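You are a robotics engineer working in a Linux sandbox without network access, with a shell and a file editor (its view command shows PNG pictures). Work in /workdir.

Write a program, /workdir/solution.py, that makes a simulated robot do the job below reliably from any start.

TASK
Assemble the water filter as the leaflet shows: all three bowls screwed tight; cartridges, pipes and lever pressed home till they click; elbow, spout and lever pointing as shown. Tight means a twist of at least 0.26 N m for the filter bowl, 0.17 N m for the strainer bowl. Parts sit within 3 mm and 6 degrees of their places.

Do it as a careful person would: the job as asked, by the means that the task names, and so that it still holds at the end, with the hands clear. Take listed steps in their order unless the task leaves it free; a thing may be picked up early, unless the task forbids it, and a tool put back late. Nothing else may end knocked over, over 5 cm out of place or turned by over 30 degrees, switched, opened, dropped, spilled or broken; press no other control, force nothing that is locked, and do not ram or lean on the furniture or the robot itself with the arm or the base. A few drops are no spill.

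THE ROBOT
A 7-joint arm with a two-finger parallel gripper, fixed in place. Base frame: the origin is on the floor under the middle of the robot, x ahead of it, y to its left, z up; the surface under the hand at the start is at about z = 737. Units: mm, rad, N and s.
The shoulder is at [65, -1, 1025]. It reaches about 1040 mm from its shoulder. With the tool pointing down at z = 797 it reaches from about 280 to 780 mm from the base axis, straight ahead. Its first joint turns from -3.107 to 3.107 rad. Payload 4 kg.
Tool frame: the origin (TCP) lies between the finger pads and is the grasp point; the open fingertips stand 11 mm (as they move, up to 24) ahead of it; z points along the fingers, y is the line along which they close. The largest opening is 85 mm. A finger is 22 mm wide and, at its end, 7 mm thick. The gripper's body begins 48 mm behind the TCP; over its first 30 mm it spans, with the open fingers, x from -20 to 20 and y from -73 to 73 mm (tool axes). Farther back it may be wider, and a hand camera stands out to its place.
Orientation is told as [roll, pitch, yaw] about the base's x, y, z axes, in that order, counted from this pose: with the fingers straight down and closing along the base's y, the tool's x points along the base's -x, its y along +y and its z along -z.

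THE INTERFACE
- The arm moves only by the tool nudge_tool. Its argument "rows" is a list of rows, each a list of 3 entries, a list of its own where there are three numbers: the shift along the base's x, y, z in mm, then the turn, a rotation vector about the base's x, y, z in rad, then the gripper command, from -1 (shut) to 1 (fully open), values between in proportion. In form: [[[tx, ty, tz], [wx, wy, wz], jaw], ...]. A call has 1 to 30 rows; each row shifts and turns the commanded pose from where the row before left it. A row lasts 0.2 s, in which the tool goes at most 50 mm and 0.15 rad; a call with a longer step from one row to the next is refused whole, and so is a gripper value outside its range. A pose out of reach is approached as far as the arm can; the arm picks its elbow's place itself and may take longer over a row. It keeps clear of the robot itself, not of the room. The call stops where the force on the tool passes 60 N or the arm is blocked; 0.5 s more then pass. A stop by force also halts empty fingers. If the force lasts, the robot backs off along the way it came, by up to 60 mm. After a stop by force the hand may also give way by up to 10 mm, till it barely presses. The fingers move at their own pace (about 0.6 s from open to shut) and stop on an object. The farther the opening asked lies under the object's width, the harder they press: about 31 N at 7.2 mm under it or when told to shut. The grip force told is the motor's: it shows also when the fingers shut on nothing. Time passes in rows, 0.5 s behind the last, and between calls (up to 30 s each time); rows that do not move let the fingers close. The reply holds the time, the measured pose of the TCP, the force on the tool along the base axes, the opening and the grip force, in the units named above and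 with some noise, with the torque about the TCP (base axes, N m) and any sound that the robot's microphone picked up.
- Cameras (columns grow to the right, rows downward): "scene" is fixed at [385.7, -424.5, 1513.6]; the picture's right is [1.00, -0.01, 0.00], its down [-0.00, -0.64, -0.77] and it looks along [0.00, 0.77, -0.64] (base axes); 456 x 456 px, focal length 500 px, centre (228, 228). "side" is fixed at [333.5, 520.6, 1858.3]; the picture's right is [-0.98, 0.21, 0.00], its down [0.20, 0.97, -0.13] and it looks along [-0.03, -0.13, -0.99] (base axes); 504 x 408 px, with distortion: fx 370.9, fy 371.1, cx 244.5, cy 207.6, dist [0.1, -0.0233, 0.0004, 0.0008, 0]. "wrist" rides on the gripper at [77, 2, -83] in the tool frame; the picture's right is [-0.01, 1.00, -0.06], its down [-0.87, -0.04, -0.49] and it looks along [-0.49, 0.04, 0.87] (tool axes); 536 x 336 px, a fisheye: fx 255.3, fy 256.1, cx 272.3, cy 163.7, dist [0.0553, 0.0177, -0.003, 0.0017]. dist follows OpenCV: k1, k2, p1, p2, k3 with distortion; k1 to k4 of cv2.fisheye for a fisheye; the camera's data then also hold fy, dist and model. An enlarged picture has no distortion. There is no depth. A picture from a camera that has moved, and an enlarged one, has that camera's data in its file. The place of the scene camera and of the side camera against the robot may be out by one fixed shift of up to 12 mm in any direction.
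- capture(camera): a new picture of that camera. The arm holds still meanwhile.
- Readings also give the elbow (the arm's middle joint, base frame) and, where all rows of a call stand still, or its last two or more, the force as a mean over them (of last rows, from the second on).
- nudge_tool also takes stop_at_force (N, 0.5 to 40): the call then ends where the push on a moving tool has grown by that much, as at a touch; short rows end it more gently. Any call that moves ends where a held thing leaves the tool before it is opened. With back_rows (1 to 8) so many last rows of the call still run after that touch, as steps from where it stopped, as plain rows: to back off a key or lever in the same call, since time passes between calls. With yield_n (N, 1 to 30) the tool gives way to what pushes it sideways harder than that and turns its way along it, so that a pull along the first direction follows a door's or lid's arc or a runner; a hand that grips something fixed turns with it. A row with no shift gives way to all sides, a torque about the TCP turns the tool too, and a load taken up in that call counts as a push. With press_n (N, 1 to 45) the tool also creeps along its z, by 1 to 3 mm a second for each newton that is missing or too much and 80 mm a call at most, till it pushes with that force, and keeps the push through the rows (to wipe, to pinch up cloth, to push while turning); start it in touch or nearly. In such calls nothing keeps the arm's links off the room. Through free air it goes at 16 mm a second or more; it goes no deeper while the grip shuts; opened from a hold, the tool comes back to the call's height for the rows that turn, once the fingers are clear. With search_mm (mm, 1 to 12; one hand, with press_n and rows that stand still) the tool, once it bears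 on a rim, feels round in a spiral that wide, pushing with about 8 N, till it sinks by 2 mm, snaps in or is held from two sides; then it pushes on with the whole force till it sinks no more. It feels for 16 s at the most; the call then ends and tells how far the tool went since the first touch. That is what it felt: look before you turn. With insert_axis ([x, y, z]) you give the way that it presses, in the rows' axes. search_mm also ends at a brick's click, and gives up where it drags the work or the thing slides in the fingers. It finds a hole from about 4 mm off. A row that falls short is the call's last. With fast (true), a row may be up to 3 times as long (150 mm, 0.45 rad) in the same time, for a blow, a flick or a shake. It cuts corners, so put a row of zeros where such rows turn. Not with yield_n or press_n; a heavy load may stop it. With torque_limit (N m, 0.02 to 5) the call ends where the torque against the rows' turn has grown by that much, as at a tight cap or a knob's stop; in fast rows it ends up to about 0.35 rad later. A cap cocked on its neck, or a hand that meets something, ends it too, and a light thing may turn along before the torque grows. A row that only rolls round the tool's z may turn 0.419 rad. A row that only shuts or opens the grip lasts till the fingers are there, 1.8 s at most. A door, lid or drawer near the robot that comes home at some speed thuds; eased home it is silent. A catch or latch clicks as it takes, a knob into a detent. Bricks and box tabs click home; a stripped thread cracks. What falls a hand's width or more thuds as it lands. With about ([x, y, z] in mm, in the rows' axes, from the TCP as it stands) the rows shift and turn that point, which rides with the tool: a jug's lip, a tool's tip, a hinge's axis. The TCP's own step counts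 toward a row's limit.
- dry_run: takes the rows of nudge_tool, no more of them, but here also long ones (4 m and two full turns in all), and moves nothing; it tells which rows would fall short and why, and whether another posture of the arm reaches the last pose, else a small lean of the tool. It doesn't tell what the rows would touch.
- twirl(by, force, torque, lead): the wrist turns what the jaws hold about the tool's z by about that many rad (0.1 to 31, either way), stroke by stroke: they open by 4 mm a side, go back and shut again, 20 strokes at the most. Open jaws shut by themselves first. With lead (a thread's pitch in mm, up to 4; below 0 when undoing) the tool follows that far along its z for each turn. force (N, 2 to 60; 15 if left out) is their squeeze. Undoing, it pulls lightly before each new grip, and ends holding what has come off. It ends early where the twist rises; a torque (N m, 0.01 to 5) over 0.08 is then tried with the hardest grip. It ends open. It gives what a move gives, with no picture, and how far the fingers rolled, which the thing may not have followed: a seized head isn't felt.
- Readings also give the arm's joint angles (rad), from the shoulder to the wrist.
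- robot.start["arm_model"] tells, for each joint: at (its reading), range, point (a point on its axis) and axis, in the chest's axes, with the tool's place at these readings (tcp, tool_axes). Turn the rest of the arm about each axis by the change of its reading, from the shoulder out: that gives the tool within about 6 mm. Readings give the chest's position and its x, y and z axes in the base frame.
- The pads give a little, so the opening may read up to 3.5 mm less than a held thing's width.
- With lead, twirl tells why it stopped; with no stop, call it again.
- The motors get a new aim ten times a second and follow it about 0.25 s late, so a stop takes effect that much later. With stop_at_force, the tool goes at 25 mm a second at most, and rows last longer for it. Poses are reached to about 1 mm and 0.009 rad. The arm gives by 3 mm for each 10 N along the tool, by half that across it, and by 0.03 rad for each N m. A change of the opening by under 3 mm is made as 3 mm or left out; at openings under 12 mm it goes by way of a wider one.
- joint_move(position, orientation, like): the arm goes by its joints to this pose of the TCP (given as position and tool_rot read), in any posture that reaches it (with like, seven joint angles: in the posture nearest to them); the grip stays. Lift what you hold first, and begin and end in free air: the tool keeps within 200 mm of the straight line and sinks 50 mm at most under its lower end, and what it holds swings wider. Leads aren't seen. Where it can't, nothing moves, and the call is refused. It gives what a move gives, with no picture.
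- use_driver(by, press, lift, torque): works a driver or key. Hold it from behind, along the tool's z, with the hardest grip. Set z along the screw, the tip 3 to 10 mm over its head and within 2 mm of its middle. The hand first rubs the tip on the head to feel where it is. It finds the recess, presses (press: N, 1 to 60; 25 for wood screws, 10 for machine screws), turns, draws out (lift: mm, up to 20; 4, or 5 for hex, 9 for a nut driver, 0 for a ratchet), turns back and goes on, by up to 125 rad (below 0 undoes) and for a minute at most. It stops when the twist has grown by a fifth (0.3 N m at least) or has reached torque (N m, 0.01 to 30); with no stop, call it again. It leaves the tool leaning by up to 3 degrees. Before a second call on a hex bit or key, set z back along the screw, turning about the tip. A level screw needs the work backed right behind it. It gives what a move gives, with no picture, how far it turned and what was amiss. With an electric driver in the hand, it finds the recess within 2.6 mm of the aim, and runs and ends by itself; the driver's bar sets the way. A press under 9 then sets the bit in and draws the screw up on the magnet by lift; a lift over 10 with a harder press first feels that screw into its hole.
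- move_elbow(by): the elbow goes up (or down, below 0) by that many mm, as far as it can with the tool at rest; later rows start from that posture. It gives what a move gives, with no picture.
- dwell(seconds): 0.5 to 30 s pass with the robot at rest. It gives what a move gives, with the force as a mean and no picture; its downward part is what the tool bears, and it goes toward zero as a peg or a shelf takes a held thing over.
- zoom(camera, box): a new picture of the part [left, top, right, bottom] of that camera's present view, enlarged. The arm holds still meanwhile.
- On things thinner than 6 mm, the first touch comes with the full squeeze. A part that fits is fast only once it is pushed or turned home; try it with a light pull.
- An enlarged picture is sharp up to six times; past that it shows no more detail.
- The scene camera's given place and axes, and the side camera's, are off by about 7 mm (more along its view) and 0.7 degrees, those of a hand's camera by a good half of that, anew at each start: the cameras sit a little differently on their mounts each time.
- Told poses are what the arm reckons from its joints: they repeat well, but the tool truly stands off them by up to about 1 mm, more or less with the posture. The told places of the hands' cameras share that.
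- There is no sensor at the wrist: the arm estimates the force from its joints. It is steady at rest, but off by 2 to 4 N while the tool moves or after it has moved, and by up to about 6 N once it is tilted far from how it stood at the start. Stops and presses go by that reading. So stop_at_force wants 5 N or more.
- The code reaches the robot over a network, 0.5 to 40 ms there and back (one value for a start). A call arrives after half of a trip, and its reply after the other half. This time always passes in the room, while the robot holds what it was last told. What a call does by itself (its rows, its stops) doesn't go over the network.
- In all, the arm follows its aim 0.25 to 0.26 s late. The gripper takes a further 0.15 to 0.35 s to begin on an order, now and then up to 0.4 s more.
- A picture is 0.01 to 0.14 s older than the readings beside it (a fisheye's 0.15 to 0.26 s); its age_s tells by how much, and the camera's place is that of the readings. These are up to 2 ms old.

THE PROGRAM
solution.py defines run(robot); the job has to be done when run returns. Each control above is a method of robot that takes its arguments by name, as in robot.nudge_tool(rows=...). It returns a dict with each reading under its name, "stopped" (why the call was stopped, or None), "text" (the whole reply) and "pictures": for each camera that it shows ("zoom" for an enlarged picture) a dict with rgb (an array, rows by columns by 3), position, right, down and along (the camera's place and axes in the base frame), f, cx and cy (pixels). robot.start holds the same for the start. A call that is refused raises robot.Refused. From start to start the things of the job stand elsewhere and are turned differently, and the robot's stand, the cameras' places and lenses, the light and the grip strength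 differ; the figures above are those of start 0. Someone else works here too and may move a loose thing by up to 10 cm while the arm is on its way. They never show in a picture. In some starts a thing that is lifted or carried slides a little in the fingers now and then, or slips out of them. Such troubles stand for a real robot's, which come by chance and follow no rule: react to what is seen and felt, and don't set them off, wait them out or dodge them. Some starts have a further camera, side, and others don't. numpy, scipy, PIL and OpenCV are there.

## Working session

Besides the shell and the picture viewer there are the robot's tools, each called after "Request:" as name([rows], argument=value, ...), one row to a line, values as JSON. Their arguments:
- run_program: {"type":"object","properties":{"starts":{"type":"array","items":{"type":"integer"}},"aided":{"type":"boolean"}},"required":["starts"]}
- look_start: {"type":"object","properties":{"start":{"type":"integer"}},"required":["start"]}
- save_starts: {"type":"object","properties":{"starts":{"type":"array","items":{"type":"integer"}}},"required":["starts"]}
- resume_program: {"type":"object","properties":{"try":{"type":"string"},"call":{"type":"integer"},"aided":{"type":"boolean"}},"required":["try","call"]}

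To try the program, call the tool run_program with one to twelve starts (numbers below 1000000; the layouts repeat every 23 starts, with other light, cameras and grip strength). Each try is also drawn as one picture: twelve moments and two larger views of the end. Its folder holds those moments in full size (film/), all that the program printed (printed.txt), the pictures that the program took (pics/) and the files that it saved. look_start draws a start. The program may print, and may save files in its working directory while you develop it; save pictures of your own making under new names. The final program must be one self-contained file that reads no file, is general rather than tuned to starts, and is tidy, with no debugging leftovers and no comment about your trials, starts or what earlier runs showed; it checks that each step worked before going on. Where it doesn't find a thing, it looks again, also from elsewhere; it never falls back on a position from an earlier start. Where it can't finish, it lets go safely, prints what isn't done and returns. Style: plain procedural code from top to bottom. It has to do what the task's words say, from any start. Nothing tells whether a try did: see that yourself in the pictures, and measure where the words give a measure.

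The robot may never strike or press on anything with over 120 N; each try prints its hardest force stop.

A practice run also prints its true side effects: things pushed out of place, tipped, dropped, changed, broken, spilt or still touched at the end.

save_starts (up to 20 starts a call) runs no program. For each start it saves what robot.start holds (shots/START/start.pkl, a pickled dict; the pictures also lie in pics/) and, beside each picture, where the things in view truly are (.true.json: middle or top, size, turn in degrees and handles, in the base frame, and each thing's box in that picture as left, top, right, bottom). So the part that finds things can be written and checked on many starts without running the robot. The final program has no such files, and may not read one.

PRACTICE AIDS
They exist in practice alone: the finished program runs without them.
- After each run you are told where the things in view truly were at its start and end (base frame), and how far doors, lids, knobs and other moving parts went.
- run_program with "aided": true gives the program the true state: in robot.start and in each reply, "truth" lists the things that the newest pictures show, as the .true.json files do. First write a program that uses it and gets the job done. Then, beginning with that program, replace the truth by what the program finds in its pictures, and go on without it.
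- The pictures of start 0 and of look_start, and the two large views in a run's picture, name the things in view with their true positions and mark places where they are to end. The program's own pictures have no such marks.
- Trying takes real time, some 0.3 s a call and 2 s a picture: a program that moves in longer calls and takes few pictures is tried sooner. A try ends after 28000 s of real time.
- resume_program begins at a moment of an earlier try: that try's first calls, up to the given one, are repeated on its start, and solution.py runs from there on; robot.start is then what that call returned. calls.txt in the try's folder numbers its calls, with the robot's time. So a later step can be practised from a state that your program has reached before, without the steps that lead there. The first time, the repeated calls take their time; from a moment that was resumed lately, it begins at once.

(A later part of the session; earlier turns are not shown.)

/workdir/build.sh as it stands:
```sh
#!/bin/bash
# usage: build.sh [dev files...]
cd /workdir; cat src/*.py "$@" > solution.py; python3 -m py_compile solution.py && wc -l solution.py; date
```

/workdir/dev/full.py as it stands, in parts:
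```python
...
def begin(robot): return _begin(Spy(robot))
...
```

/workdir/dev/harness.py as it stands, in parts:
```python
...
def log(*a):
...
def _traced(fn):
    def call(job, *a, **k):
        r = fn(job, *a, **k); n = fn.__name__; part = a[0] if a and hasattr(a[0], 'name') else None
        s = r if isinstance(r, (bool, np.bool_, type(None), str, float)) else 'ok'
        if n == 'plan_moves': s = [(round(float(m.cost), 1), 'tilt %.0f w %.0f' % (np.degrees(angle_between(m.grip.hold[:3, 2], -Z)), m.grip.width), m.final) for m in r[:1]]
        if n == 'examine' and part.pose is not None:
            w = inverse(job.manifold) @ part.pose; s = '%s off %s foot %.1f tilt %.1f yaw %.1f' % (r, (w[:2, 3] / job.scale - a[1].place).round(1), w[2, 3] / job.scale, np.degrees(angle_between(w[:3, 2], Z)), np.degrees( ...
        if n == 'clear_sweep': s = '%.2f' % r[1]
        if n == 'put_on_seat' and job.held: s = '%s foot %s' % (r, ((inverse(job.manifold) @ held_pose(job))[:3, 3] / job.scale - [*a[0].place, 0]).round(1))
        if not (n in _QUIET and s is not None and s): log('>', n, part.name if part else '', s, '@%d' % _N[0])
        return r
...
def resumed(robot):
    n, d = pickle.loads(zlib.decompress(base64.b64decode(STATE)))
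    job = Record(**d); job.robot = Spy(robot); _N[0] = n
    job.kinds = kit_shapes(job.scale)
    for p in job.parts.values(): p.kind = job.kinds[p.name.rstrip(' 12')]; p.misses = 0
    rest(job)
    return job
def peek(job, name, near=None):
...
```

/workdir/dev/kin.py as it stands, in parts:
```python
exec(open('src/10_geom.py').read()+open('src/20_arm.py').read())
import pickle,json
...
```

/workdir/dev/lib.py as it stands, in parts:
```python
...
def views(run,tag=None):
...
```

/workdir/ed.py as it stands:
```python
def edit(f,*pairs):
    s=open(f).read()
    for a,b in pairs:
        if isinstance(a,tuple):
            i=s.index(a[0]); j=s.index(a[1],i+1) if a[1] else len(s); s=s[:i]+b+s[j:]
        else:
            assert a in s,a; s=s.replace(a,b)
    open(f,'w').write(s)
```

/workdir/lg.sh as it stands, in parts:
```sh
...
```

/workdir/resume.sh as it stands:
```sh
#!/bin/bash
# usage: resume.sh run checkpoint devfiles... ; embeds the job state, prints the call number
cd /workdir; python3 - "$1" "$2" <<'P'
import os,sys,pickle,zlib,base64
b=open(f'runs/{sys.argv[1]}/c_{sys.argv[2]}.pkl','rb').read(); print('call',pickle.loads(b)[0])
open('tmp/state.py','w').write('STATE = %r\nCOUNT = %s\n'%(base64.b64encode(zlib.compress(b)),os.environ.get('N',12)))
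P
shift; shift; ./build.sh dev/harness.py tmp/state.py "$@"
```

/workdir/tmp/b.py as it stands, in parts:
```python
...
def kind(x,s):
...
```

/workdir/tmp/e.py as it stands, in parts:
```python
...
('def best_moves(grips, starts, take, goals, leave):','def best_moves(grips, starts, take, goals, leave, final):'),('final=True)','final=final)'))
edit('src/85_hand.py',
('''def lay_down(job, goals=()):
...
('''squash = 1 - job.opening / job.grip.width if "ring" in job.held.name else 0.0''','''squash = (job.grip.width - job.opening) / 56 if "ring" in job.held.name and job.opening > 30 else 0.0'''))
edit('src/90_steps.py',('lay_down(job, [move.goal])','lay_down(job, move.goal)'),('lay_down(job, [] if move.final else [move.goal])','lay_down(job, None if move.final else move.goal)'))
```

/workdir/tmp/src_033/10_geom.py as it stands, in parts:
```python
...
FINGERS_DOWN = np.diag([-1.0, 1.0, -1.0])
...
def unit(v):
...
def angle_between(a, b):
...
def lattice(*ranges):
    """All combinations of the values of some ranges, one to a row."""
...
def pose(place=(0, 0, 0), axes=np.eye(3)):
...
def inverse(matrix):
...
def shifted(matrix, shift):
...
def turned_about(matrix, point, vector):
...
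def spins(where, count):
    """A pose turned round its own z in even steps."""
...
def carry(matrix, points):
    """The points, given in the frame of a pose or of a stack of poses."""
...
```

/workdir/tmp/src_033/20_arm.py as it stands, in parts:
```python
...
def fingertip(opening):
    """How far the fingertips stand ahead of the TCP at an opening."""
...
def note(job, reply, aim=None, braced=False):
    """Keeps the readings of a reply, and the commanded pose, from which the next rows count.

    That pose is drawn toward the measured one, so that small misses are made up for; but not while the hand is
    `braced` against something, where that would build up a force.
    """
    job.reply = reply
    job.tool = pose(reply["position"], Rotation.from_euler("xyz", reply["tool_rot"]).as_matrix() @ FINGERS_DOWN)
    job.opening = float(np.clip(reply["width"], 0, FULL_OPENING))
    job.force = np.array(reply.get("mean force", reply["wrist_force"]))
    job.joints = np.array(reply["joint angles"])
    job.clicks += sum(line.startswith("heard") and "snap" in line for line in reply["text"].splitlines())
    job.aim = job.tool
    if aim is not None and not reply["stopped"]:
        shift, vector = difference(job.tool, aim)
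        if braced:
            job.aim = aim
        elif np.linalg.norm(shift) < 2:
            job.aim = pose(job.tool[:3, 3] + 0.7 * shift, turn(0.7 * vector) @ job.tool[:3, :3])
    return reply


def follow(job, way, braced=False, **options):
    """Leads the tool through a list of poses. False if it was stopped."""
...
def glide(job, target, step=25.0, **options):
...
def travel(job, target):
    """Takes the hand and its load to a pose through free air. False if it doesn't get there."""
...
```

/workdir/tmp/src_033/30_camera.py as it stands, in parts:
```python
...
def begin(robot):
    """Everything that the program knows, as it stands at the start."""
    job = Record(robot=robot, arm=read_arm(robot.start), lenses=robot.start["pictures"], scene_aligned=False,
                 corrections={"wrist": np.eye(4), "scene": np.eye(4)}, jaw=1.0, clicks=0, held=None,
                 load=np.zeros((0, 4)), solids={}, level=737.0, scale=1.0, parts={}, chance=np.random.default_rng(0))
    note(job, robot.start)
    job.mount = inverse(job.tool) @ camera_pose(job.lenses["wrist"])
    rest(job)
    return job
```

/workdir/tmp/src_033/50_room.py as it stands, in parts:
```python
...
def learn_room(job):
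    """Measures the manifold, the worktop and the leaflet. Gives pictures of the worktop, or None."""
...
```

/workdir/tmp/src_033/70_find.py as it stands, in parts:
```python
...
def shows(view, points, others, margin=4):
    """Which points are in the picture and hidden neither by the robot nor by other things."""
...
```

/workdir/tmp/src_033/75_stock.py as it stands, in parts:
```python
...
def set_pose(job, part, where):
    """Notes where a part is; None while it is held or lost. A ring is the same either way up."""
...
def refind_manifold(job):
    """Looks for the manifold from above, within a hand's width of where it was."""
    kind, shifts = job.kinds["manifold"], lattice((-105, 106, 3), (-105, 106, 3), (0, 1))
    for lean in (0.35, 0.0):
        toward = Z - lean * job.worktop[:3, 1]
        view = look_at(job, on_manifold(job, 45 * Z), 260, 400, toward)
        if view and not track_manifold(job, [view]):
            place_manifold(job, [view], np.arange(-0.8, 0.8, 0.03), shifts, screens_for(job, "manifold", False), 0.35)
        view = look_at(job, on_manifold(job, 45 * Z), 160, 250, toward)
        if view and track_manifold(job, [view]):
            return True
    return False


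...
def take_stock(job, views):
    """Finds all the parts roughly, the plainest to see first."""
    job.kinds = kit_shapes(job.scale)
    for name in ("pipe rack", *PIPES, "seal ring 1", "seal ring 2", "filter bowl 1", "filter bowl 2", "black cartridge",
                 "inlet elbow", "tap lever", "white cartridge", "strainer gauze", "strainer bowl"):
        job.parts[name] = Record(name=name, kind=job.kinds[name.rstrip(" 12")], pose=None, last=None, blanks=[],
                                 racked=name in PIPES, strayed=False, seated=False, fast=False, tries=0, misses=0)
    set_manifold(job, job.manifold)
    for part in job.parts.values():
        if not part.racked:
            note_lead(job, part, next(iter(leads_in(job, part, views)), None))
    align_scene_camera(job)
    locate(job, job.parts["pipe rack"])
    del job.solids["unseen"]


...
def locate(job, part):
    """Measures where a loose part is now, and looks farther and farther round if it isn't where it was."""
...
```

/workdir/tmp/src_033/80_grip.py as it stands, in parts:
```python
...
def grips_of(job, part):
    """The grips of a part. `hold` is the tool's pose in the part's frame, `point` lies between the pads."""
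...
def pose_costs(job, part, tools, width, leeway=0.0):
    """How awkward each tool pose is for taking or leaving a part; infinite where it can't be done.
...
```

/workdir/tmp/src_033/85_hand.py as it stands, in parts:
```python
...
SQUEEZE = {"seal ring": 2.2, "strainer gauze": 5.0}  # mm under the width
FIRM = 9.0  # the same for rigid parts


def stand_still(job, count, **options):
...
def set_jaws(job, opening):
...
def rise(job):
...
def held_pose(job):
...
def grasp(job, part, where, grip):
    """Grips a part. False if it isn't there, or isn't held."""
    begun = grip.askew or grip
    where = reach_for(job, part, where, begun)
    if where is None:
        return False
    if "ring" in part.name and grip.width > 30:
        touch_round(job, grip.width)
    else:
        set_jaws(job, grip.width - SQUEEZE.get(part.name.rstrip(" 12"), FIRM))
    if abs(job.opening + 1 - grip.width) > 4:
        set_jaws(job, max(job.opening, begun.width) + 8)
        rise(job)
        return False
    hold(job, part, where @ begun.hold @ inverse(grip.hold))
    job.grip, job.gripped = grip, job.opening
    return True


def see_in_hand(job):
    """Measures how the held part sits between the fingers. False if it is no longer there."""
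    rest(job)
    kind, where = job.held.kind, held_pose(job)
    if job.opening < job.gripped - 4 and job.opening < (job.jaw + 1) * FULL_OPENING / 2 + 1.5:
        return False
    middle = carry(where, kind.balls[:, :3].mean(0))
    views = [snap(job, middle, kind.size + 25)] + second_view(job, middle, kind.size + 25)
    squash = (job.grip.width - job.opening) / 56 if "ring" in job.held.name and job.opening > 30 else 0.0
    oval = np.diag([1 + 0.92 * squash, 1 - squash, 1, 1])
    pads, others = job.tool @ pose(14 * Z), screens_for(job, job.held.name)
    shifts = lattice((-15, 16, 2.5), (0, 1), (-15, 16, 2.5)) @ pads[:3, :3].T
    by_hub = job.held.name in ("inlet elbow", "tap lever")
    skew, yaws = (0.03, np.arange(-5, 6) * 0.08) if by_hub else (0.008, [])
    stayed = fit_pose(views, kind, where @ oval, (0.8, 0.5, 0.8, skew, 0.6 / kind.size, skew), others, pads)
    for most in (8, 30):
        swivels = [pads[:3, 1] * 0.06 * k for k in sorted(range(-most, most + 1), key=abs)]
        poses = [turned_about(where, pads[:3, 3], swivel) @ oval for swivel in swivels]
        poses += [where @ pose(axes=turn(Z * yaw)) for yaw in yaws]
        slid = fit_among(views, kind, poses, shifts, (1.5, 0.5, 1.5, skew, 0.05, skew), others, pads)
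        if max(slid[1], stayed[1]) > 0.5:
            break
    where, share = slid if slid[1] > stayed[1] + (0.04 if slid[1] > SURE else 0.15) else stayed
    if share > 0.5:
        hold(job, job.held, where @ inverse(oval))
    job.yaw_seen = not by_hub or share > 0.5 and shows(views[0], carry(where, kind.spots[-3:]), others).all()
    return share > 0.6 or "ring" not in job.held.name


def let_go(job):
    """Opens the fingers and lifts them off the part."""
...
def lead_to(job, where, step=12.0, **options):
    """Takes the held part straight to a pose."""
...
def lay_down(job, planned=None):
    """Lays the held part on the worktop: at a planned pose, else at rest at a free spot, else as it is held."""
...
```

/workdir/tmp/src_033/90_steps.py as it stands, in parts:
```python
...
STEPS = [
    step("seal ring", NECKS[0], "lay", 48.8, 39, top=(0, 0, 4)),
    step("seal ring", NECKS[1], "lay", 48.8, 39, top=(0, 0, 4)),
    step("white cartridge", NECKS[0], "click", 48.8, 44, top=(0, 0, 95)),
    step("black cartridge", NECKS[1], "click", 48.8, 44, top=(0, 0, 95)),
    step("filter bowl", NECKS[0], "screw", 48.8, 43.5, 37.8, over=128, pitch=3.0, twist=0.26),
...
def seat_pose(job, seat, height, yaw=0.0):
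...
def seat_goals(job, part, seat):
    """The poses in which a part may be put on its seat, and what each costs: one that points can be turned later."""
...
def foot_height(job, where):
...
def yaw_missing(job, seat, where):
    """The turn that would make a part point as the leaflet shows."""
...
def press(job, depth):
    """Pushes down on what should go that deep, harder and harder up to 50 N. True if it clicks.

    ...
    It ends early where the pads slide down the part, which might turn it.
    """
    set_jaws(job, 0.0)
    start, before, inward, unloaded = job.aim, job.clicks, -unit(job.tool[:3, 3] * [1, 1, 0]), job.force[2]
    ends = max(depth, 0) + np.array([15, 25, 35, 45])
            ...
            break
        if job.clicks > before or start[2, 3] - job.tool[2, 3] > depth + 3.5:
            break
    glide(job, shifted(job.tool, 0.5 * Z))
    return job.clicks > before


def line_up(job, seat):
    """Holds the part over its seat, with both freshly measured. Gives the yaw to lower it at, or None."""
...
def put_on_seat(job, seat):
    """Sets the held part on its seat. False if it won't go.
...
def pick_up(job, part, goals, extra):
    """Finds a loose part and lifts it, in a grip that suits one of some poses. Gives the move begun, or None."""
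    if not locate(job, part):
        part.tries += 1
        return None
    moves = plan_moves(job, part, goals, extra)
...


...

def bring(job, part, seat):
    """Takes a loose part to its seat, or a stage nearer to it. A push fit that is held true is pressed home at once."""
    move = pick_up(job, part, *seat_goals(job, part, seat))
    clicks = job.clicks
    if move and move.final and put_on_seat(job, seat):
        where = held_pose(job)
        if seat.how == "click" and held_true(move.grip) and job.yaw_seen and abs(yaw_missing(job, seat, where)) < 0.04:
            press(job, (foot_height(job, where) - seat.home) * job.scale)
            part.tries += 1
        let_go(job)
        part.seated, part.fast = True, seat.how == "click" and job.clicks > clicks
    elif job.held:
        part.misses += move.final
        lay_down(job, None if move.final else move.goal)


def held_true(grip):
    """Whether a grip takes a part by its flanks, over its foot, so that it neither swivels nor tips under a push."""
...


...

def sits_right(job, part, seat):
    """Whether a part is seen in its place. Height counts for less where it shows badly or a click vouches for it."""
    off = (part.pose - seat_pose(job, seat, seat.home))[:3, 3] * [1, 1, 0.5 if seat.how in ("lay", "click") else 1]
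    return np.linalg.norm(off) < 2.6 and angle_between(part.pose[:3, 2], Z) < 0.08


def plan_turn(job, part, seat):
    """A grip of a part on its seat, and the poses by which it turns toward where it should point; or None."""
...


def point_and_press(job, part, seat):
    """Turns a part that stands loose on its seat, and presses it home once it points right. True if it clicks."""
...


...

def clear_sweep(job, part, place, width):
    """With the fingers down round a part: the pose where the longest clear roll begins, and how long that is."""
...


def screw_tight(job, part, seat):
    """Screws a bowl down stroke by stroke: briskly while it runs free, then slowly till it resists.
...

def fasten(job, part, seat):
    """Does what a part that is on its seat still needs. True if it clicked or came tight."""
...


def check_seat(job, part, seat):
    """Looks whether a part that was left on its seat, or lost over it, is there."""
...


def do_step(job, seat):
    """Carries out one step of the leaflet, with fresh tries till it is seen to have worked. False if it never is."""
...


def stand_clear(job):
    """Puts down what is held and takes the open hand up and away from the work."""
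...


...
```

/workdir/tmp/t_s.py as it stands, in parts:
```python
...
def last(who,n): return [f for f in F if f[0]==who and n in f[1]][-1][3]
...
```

```bash
cd /workdir && python - <<'P'
exec(open('ed.py').read())
edit('src/75_stock.py',
('''    kind, shifts = job.kinds["manifold"], lattice((-105, 106, 3), (-105, 106, 3), (0, 1))''','''    shifts = lattice((-105, 106, 3), (-105, 106, 3), (0, 1))'''),
('seated=False, fast=False, tries','seated=False, tries'))
edit('src/20_arm.py',
('''    job.clicks += sum(line.startswith("heard") and "snap" in line for line in reply["text"].splitlines())''',
 '''    job.clicked |= any(line.startswith("heard") and "snap" in line for line in reply["text"].splitlines())'''))
edit('src/30_camera.py',('clicks=0','clicked=False'))
edit('src/85_hand.py',
('''FIRM = 9.0  # the same for rigid parts
''','''FIRM = 9.0  # the same for rigid parts
HUBBED = ("inlet elbow", "tap lever")  # held by a round hub, which may turn between the pads
'''),
('''    if abs(job.opening + 1 - grip.width) > 4:''','''    if not -5 < job.opening - grip.width < 6:'''),
('''    by_hub = job.held.name in ("inlet elbow", "tap lever")
    skew, yaws = (0.03, np.arange(-5, 6) * 0.08) if by_hub else (0.008, [])''','''    skew, yaws = (0.03, np.arange(-5, 6) * 0.08) if job.held.name in HUBBED else (0.008, [])'''),
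('''    job.yaw_seen = not by_hub or share > 0.5 and shows(views[0], carry(where, kind.spots[-3:]), others).all()
''',''))
edit('src/90_steps.py',
('''"lay", 48.8, 39, top=(0, 0, 4)),''','''"lay", 48.8, 39),'''),
('''harder and harder up to 50 N. True if it clicks.''','''harder and harder up to 50 N, till it clicks.'''),
('''    start, before, inward, unloaded = job.aim, job.clicks, -unit(job.tool[:3, 3] * [1, 1, 0]), job.force[2]''',
 '''    start, inward, unloaded = job.aim, -unit(job.tool[:3, 3] * [1, 1, 0]), job.force[2]'''),
('''        if job.clicks > before or start''','''        if job.clicked or start'''),
('''    return job.clicks > before
''',''),
('''    """Finds a loose part and lifts it, in a grip that suits one of some poses. Gives the move begun, or None."""''',
 '''    """Finds a loose part and lifts it, in a grip that suits one of some poses. Gives the move begun, or None.

    A place where grips keep failing counts for worse each time.
    """'''),
('''        part.tries += 1
        part.blanks.append(part.last)''','''        for grip in grips_of(job, part) if move else []:
            grip.cost += 0.7 * part.tries * np.allclose(grip.point, move.grip.point)
        part.tries += 1
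        part.blanks.append(part.last)'''),
(('def bring(job, part, seat):','def held_true'),'''def bring(job, part, seat):
    """Takes a loose part to its seat, or a stage nearer to it. A push fit that can't turn is pressed home at once."""
    part.seated = False
    move = pick_up(job, part, *seat_goals(job, part, seat))
    if move and move.final and put_on_seat(job, seat):
        steady = part.name not in HUBBED and held_true(move.grip)
        if seat.how == "click" and steady and abs(yaw_missing(job, seat, held_pose(job))) < 0.04:
            press(job, (foot_height(job, held_pose(job)) - seat.home) * job.scale)
        let_go(job)
        part.seated = True
    elif job.held:
        part.misses += move.final
        lay_down(job, None if move.final else move.goal)


'''),
(('def sits_right','def plan_turn'),'''def sits_right(job, part, seat):
    """Whether a part is seen in its place. A ring's height shows badly, so it counts for less."""
    off = (part.pose - seat_pose(job, seat, seat.home))[:3, 3] * [1, 1, 0.5 if seat.how == "lay" else 1]
    return np.linalg.norm(off) < 2.6 and angle_between(part.pose[:3, 2], Z) < 0.08


'''),
(('def point_and_press','def clear_sweep'),'''def point_right(job, part, seat, pressing):
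    """Turns a part that stands loose on its seat as the leaflet shows; if `pressing`, it is then pressed in the grip."""
    plan = plan_turn(job, part, seat)
    if plan is None or not grasp(job, part, part.pose, plan.grip):
        return
    follow(job, plan.way @ inverse(job.within), torque_limit=0.6)
    for _ in range(3):
        if job.reply["stopped"] or not see_in_hand(job):
            break
        missing = yaw_missing(job, seat, held_pose(job))
        if not 0.025 < abs(missing) < 0.2:
            if pressing and abs(missing) < 0.2 and held_true(plan.grip):
                press(job, (foot_height(job, held_pose(job)) - seat.home) * job.scale)
            break
        glide(job, turned_about(job.aim, plan.way[-1, :3, 3], Z * missing), torque_limit=0.6)
    let_go(job)
    part.seated = True


def push_from_above(job, part, seat):
    """Pushes a part home with the shut fingertips."""
    top = carry(part.pose, np.multiply(seat.top, job.scale))
    tools = np.array(spins(pose(top + Z * (fingertip(0) + 3), FINGERS_DOWN), 24))
    costs = pose_costs(job, part, tools, 0.0) + 20 * np.abs(tools[:, :3, 0] @ part.pose[:3, 2])
    tool = tools[costs.argmin()]
    set_jaws(job, 0.0)
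    if np.isfinite(costs.min()) and travel(job, shifted(tool, 30 * Z)):
        if glide(job, tool, 10, stop_at_force=9):
            press(job, (foot_height(job, part.pose) - seat.home) * job.scale + 3)
        rise(job)


'''),
(('def fasten','def check_seat'),''),
(('def do_step','def stand_clear'),'''def near_seat(job, part, seat):
    return part.last is not None and np.linalg.norm((part.last - seat_pose(job, seat, 0)[:3, 3])[:2]) < 45


def do_step(job, seat):
    """Carries out one step of the leaflet, with fresh tries till it is seen to have worked. False if it never is.

    A push fit is pointed and then pushed from above; failing that it is pressed in the grip, and at last set anew.
    """
    parts = [part for part in job.parts.values() if seat.kind in part.name and not part.seated]
    job.clicked, tight, goes = False, seat.how != "screw", 0
    for _ in range(18):
        part = min(parts, key=lambda part: (not near_seat(job, part, seat), part.tries, not part.strayed))
        if part.pose is None and part.tries > 1:
            break
        goes = (goes + 1) % 7 if part.seated and seat.how in ("screw", "click") else 0
        if not goes:
            bring(job, part, seat)
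        elif seat.how == "screw":
            tight = screw_tight(job, part, seat) or tight
        elif seat.yaws and (goes == 4 or abs(yaw_missing(job, seat, part.pose)) > 0.05):
            point_right(job, part, seat, goes == 4)
        else:
            push_from_above(job, part, seat)
        if near_seat(job, part, seat):
            check_seat(job, part, seat)
        if part.seated and (job.clicked if seat.how == "click" else tight and sits_right(job, part, seat)):
            return True
    return False


'''))
P
awk 'length>120' src/*.py; ./build.sh; python dev/unused.py; grep -n "clicks\|\.fast\|yaw_seen\|point_and_press" src/*.py dev/harness.py dev/full.py dev/story.py dev/lib.py lg.sh
```

```text
    """Turns a part that stands loose on its seat as the leaflet shows; if `pressing`, it is then pressed in the grip."""
2231 solution.py
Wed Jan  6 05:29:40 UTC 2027
fn run
src/90_steps.py:59:    """Pushes down on what should go that deep, harder and harder up to 50 N, till it clicks.
dev/harness.py:69:for _n in _QUIET + ('plan_moves', 'examine', 'put_on_seat', 'lay_down', 'refind_manifold', 'give_up_for_lost', 'screw_tight', 'point_and_press', 'push_from_above', 'make_room', 'press', 'clear_sweep'):
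```

```bash
cd /workdir && python - <<'P'
exec(open('ed.py').read())
edit('src/90_steps.py',
('''Turns a part that stands loose on its seat as the leaflet shows; if `pressing`, it is then pressed in the grip.''','''Turns a part that stands loose on its seat as the leaflet shows, `pressing` it in that grip if so asked.'''),
('''    if not locate(job, part):
        part.tries += 1
''','''    if not locate(job, part):
        part.tries, part.last = part.tries + 1, None
'''),
('''    return part.last is not None and np.linalg.norm((part.last - seat_pose(job, seat, 0)[:3, 3])[:2]) < 45''',
 '''    place = seat_pose(job, seat, 0)[:2, 3]
    return part.seated or part.last is not None and np.linalg.norm(part.last[:2] - place) < 45'''),
('''        if part.pose is None and part.tries > 1:''','''        if part.last is None and part.tries > 1:'''),
('''        goes = (goes + 1) % 7 if part.seated and seat.how in ("screw", "click") else 0
        if not goes:
            bring(job, part, seat)
        elif seat.how == "screw":
            tight = screw_tight(job, part, seat) or tight
''','''        goes = (goes + 1) % 7 if part.seated and seat.how == "click" else 0
        if part.seated and seat.how == "screw":
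            tight = screw_tight(job, part, seat) or tight
        elif not goes:
            bring(job, part, seat)
'''))
edit('dev/harness.py',("'point_and_press'","'point_right'"),
("        if n == 'clear_sweep'","        if n in ('press', 'push_from_above', 'point_right'): s = job.clicked\n        if n == 'clear_sweep'"),
("p.misses = 0\n","p.misses = 0\n    job.clicked = False\n"))
P
sed -i 's/point_and_press/point_right/; s/point_and/point_/' dev/story.py; cat dev/story.py; cat dev/drops.py; grep -n "part.last\|other.last\|twin.last" src/*.py | cut -c1-150
```

```text
import re,sys,glob
# one line a step
for d in sum((sorted(glob.glob(f'/workdir/runs/{a}*')) for a in sys.argv[1:]),[]):
    print('==',d.split('/')[-1]); out=[]
    for l in open(d+'/log.txt').read().split('\n'):
        l=re.sub(' +',' ',l.strip()).replace(', ',',').replace('[ ','[').replace('. ',' ').replace('.]',']')
        for pat,rep in ((r'DROP .* at (\[.*\]) from edge (\S+)',r'DROP\1e\2'),(r'OFFSET (\S)',r'o\1'),(r'TRUE .*?\[(\S+?)(\.\d)? (\S+?)(\.\d)? .*foot (\S+?)(\.\d)? tilt (\d+)',r'T(\1,\3,\5/\7)'),
            (r'fit inspect .* q=(\S+)',None),(r'> inspect .* False',r'i'),(r'> locate .* False',r'LOC!'),(r'> plan_moves .* \[\]',r'NOPLAN'),(r'> plan_moves .*\((\S+?),.*True',r'P\1'),(r'> plan_moves .*\((\S+?),.*False',r'p\1'),
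            (r'> reach_for',r'reach!'),(r'> grasp',r'g!'),(r'> give_up',r'lost'),(r'> lay_down',r'lay'),(r'> put_on_seat True',r'put'),(r'> put_on_seat False foot',r'put!'),(r'> examine .* True .*foot (\S+) tilt (\d+)',r'E\1/\2'),(r'> examine .* False',r'E!'),
            (r'> push_from',r'push'),(r'> press (\S)',r'press\1'),(r'> screw_tight .* (\S)(rue|alse)',r'screw\1'),(r'> point_',r'pp'),(r'> make_room',r'room'),(r'> refind_manifold (\S)',r'refind\1'),(r'(#\d+).*passed its limit at (\d+)',r'\1FORCE\2'),(r'(#\d+).*left the tool',r'\1left')):
            m=re.match(pat,l)
            if m:
                if rep: out.append(m.expand(rep))
                break
        m=re.match(r'== checkpoint \S+ (\d+)',l)
        if m: at=m[1]
        m=re.match(r'STEP (\d+) .* (True|False) manifold moved (\d+)',l)
        if m:
            print(m[1],'ok' if m[2]=='True' else 'FAIL','@'+at,('MOVED'+m[3]) if int(m[3])>3 else '',' '.join(out).replace('i i','ii').replace('i i','ii')[:260]); out=[]
_swing, _ease = swing_to, ease_over
_R = np.random.default_rng(int(time.time() * 1000) % 100000); _DROPPED = set()
def swing_to(job, joints):
    far = np.linalg.norm((tool_at(job.arm, joints[None])[0] - job.tool)[:2, 3])
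    if job.held and job.held.name not in _DROPPED and _R.random() < far / 250:
        _DROPPED.add(job.held.name)
        _swing(job, job.joints + (joints - job.joints) * _R.uniform(.1, .9))
        p = carry(held_pose(job), job.held.kind.middle); jaw = job.jaw
        log('DROP', job.held.name, 'at', (carry(inverse(job.manifold), p) / job.scale).round(0), 'from edge %.0f' % (carry(inverse(job.worktop), p)[1] - job.extent[0][1]))
        set_jaws(job, job.opening + 12); set_jaws(job, (jaw + 1) * FULL_OPENING / 2); rest(job, 3); peek(job, job.held.name)
        return False
    return _swing(job, joints)
def ease_over(job, seat, yaw):
    e = _R.choice([-1.0, 1.0]); m = job.manifold; log('OFFSET', e)
    job.manifold = shifted(m, job.tool[:3, 1] * e * 0.8); _ease(job, seat, yaw); job.manifold = m
def run(robot):
    job = begin(robot); take_stock(job, learn_room(job))
    for seat in STEPS:
        do_step(job, seat)
    checkpoint(job, 'end'); stand_clear(job)
src/70_find.py:184:    poses = [pose(part.last, axes) @ pose(-kind.middle) for axes in (*tilted, *Rotation.random(900, 0).as_matrix())]
src/70_find.py:190:            cell = grain / pixel_size(view, part.last)
src/70_find.py:192:            cells = np.round((project(view, part.last + shifts) - project(view, part.last)) / cell).astype(int)
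src/75_stock.py:22:        part.last = carry(where, part.kind.middle)
src/75_stock.py:149:    middle, size, inward = part.last, part.kind.size, -unit(part.last * [1, 1, 0])
src/75_stock.py:184:    if share < SEEN or any(np.linalg.norm(twin.last - carry(where, part.kind.middle)) < 15 for twin in twins):
src/75_stock.py:189:    sightings.append((share - 0.06 * sum(np.linalg.norm(blank - part.last) < 25 for blank in part.blanks), where))
src/75_stock.py:206:                 if np.linalg.norm(carry(lead, part.kind.middle) - part.last) < 130]
src/75_stock.py:212:    last, sightings = part.last, []
src/80_grip.py:219:        starts = pose([*part.last[:2], max(part.last[2] - 6, job.level + 4)], turn(Z * side)) @ hands
src/80_grip.py:228:            if room.min() > room[0] - 3 and carry(inverse(job.worktop), part.last + 3 * way)[1] > job.extent[0][1]:
src/85_hand.py:61:    view = snap(job, part.last, part.kind.size + 15)
src/85_hand.py:142:    part.strayed, part.last = True, np.array([*job.tool[:2, 3], job.level])
src/90_steps.py:137:        part.tries, part.last = part.tries + 1, None
src/90_steps.py:148:        part.blanks.append(part.last)
src/90_steps.py:165:    for other in sorted(others, key=lambda other: np.linalg.norm(other.last - part.last)):
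src/90_steps.py:166:        move = np.linalg.norm(other.last - part.last) < 170 and pick_up(job, other, [], 0.0)
src/90_steps.py:204:        views = close_views(job, part) + second_view(job, part.last, part.kind.size + 40)
src/90_steps.py:349:    return part.seated or part.last is not None and np.linalg.norm(part.last[:2] - place) < 45
src/90_steps.py:361:        if part.last is None and part.tries > 1:
```

```bash
cd /workdir && sed -i 's/if part.last is None and part.tries > 1:/if part.last is None and part.tries > 2:/' src/90_steps.py && cat > dev/x10.py <<'P'
def run(robot):
    job = resumed(robot); part = job.parts['seal ring 1']; set_pose(job, part, None); job.jaw = 0.93
    check_seat(job, part, STEPS[0])
    do_step(job, STEPS[0]); stand_clear(job)
P
N=1 ./resume.sh 033_start77 0 dev/full.py dev/x10.py
```

```text
call 54
2343 solution.py
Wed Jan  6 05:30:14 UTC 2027
```

Request:
resume_program(try="033_start77", call=91)

```text
start 77: the program ran to its end; ended at 894 s after 284 calls; force stops 0; side effects: none; picture: runs/034_start77/film.png
truly, at the start (base frame, mm): filter manifold middle [466.0, 260.0, 773.0], turned -42.0 degrees; seal ring middle [148.0, 425.0, 760.0], turned -39.0 degrees; seal ring middle [223.0, 365.0, 760.0], turned -39.0 degrees; strainer gauze middle [457.0, 110.0, 769.0], turned -124.0 degrees; white cartridge middle [268.0, 458.0, 762.0], turned 160.0 degrees; black cartridge middle [208.0, 686.0, 762.0], turned 8.0 degrees; filter bowl middle [202.0, 541.0, 774.0], turned 45.0 degrees; filter bowl middle [323.0, 608.0, 774.0], turned 43.0 degrees; strainer bowl middle [845.0, 188.0, 765.0], turned -95.0 degrees; link pipe middle [655.0, 111.0, 784.0], turned 133.0 degrees; inlet elbow middle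 [764.0, 238.0, 752.0], turned -127.0 degrees; curved spout middle [738.0, 124.0, 833.0], turned -47.0 degrees; tap lever middle [628.0, 5.0, 756.0], turned 4.0 degrees; leaflet middle [572.0, 423.0, 876.0], turned -43.0 degrees; seal rest middle [186.0, 395.0, 752.0], turned -39.0 degrees; pipe rack middle [715.0, 94.0, 757.0], turned -47.0 degrees
truly, at the end (base frame, mm): filter manifold middle [466.0, 260.0, 773.0], turned -42.0 degrees; seal ring middle [474.0, 287.0, 783.0], turned -35.0 degrees; seal ring middle [474.0, 287.0, 787.0], turned -19.0 degrees; strainer gauze middle [457.0, 110.0, 769.0], turned -124.0 degrees; white cartridge middle [268.0, 458.0, 762.0], turned 160.0 degrees; black cartridge middle [208.0, 686.0, 762.0], turned 8.0 degrees; filter bowl middle [202.0, 541.0, 774.0], turned 45.0 degrees; filter bowl middle [323.0, 608.0, 774.0], turned 43.0 degrees; strainer bowl middle [845.0, 188.0, 765.0], turned -95.0 degrees; link pipe middle [655.0, 111.0, 784.0], turned 133.0 degrees; inlet elbow middle [764.0, 238.0, 752.0], turned -127.0 degrees; curved spout middle [738.0, 124.0, 833.0], turned -47.0 degrees; tap lever middle [628.0, 5.0, 756.0], turned 4.0 degrees; leaflet middle [572.0, 423.0, 876.0], turned -43.0 degrees; pipe rack middle [715.0, 94.0, 757.0], turned -47.0 degrees; seal rest middle [186.0, 395.0, 752.0], turned -39.0 degrees
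```

```bash
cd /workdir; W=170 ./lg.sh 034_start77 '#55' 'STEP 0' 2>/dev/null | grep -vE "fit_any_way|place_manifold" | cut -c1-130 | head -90
```

```text
fit examine v[58,61,62] q=0.77 d=[ 0.4 0.1 -4.6] rot=[-0.01,-0.01,-0.0]
fit examine v[58,61,62] q=0.76 d=[ 0.5 -0.1 0.5] rot=[-0.0,-0.0,-0.0]
> examine seal ring 1 True off [0.4 0.3] foot 33.2 tilt 0.1 yaw 0.0 @63
== checkpoint 0 63 real 122
fit fit_near v[69,72] q=0.87 d=[-0.3 -0.9 0.1] rot=[-0.0,-0.01,-0.0]
> plan_moves seal ring 2 [(1.4,tilt 0 w 61,True)] @72
fit reach_for v[76] q=0.92 d=[-0.4 0.6 -0. ] rot=[-0.0,-0.0,-0.0]
#77 n=6 {saf: 9} p=[223.0,364.5,777.8] F=[1.5,-0.2,-1.1] M=[-0.23,0.06,-0.07] w=82.4 g=0.0 
#79 n=6 {saf: 12} p=[222.4,364.5,838.0] F=[1.4,0.0,-0.6] M=[-0.11,0.1,-0.17] w=59.2 g=0.0 
fit see_in_hand v[81,82] q=0.24 d=[ 0. -0.2 0.1] rot=[0.0,0.0,0.0]
fit see_in_hand v[81,82] q=0.28 d=[-10.8 5.8 -15. ] rot=[-0.18,-0.31,0.0]
fit see_in_hand v[81,82] q=0.38 d=[ 9.3 -5.3 13.4] rot=[0.51,0.9,0.0]
> see_in_hand False @82
> give_up_for_lost None @83
fit fit_near v[92,95,98] q=0.90 d=[ 0. -0.7 0.2] rot=[0.0,-0.0,-0.0]
> plan_moves seal ring 2 [(1.4,tilt 0 w 61,True)] @98
fit reach_for v[102] q=0.91 d=[-0.6 1.2 -0. ] rot=[0.0,0.0,0.0]
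#103 n=5 {saf: 9} p=[216.8,368.2,775.1] F=[1.9,-1.0,-0.2] M=[-0.18,0.15,-0.03] w=83.2 g=0.2 
#105 n=6 {saf: 12} p=[217.3,368.8,836.0] F=[1.1,-0.3,-2.1] M=[-0.34,-0.03,0.08] w=59.2 g=0.1 
fit see_in_hand v[107,108] q=0.90 d=[-0.9 -0.5 -0.8] rot=[0.0,0.0,0.0]
fit see_in_hand v[107,108] q=0.89 d=[-0.9 -0.5 -0.9] rot=[0.01,0.0,0.0]
fit see_in_hand v[113,114] q=0.79 d=[-0.1 0.1 -0.3] rot=[0.0,0.0,0.0]
fit see_in_hand v[113,114] q=0.79 d=[-0.1 0.1 -0.3] rot=[0.0,0.0,0.0]
#117 n=2 {saf: 9} p=[468.1,288.3,823.8] F=[2.1,-0.4,-0.4] M=[-0.24,0.12,-0.11] w=59.2 g=0.0 
#118 n=1 {saf: 9} p=[468.6,288.3,818.7] F=[1.1,-0.4,-0.7] M=[-0.15,0.04,0.06] w=59.2 g=0.0 
#120 n=7 {saf: 7} p=[468.2,289.2,804.6] F=[1.3,-1.1,-1.0] M=[-0.1,0.01,0.14] w=59.2 g=0.6 
> put_on_seat True foot [-0.3 0.3 38.8] @120
fit examine v[125,128,129] q=0.78 d=[0.1 0.1 0.7] rot=[-0.0,-0.02,0.0]
fit examine v[125,128,129] q=0.54 d=[0.1 0.6 0.4] rot=[0.0,0.0,0.0]
> examine seal ring 2 True off [0.1 0.2] foot 39.5 tilt 1.2 yaw -164.7 @130
fit fit_near v[136,139,142] q=0.76 d=[ 0.3 -0.1 -0.4] rot=[0.02,-0.0,0.03]
fit fit_near v[136,139,142] q=0.76 d=[-0. -0. -0.1] rot=[-0.0,-0.0,0.0]
> inspect seal ring 2 False @142
fit fit_near v[148,151,154] q=0.75 d=[-0.4 -0.4 -2.4] rot=[-0.02,-0.0,0.2]
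fit fit_near v[148,151,154] q=0.74 d=[-0. -0. 0.1] rot=[-0.01,0.0,-0.01]
> inspect seal ring 2 False @154
fit fit_near v[172,175,178] q=0.75 d=[ 0.7 -0.1 -2.4] rot=[-0.01,-0.01,0.1]
fit fit_near v[172,175,178] q=0.75 d=[ 0. 0. -0.1] rot=[0.0,-0.0,-0.0]
> inspect seal ring 2 False @178
fit fit_near v[181,184,187] q=0.19 d=[ 0. -0.2 -0.1] rot=[0.0,-0.0,-0.01]
fit fit_near v[181,184,187] q=0.19 d=[-0.2 0. 0.2] rot=[0.01,-0.01,-0.0]
fit fit_near v[181,184,187] q=0.36 d=[ 6. -2.1 1. ] rot=[0.01,-0.0,-0.02]
fit fit_near v[181,184,187] q=0.35 d=[ 9.3 -3.1 -0.3] rot=[0.01,-0.0,-0.02]
> inspect seal ring 2 False @187
fit fit_near v[206,209,212] q=0.74 d=[ 0.3 -0.5 -2.5] rot=[-0.02,-0.01,-0.2]
fit fit_near v[206,209,212] q=0.74 d=[ 0.2 -0. -0.1] rot=[-0.0,0.01,-0.22]
> inspect seal ring 2 False @212
> locate seal ring 2 False @212
fit fit_near v[230,233,236] q=0.74 d=[ 0.8 -0.2 -2.4] rot=[-0.01,-0.01,-0.19]
fit fit_near v[230,233,236] q=0.73 d=[-0. -0. -0.1] rot=[-0.01,0.0,-0.01]
> inspect seal ring 2 False @236
fit fit_near v[239,242,245] q=0.20 d=[-0.1 -0.1 -0.2] rot=[-0.0,0.0,-0.0]
fit fit_near v[239,242,245] q=0.19 d=[-0.3 0.2 -0.2] rot=[0.0,-0.0,0.01]
fit fit_near v[239,242,245] q=0.36 d=[ 9.4 -3.3 0. ] rot=[0.01,-0.0,-0.02]
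fit fit_near v[239,242,245] q=0.36 d=[ 9.4 -3.3 0. ] rot=[0.01,-0.0,-0.02]
> inspect seal ring 2 False @245
fit fit_near v[263,266,269] q=0.74 d=[ 0.1 -0.7 -2.7] rot=[-0.02,-0.01,0.0]
fit fit_near v[263,266,269] q=0.73 d=[ 0. 0. -0.] rot=[-0.0,0.0,-0.01]
> inspect seal ring 2 False @269
> locate seal ring 2 False @269
fit fit_near v[287,290,293] q=0.75 d=[ 0.7 -0.3 -2.5] rot=[-0.02,-0.01,-0.2]
fit fit_near v[287,290,293] q=0.73 d=[-0. 0. -0.] rot=[-0.0,-0.0,-0.0]
> inspect seal ring 2 False @293
fit fit_near v[296,299,302] q=0.19 d=[-0. -0.1 0. ] rot=[0.0,-0.0,-0.0]
fit fit_near v[296,299,302] q=0.19 d=[-0.2 0.1 -0. ] rot=[0.01,-0.0,-0.0]
fit fit_near v[296,299,302] q=0.36 d=[ 9.3 -3. -0.2] rot=[0.01,-0.0,-0.03]
fit fit_near v[296,299,302] q=0.36 d=[ 9.2 -3. -0.2] rot=[0.01,-0.0,-0.03]
> inspect seal ring 2 False @302
fit fit_near v[321,324,327] q=0.74 d=[ 0.3 -0.9 -2.5] rot=[-0.02,-0.01,-0.19]
fit fit_near v[321,324,327] q=0.73 d=[-0. 0. -0.] rot=[-0.01,-0.0,-0.01]
> inspect seal ring 2 False @327
fit fit_near v[330,333,336] q=0.30 d=[3.1 5.2 0.2] rot=[-0.0,0.0,0.09]
fit fit_near v[330,333,336] q=0.29 d=[3.1 5.1 0.2] rot=[-0.0,0.0,0.1]
fit fit_near v[330,333,336] q=0.76 d=[-0. -0. -0.1] rot=[-0.0,0.0,-0.0]
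> inspect seal ring 2 False @336
> locate seal ring 2 False @336
STEP 0
```

```bash
cd /workdir && cat > dev/hook.py <<'P'
_put = put_on_seat
_R = np.random.default_rng(int(time.time() * 1000) % 100000); _HOOKED = set()
def put_on_seat(job, seat):
    if seat.how != 'lay' or job.held.name in _HOOKED:
        return _put(job, seat)
    _HOOKED.add(job.held.name)
    yaw = line_up(job, seat)
    if yaw is None: return False
    e = _R.choice([-1.0, 1.0]) * _R.choice([1.6, 2.2, 3.5, 8]); log('OFFSET', e)
    for h, st in ((seat.mouth + 3, 12), (seat.rest_at, 1.0)):
        lead_to(job, shifted(seat_pose(job, seat, h, yaw), job.tool[:3, 1] * e), st, stop_at_force=8)
    return True
def run(robot):
    job = begin(robot); take_stock(job, learn_room(job))
    for seat in STEPS[:8]:
        if not do_step(job, seat): break
    for seat in STEPS[8:]:
        do_step(job, seat)
    stand_clear(job)
P
./build.sh dev/harness.py dev/full.py dev/hook.py
```

```text
2356 solution.py
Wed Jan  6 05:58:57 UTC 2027
```

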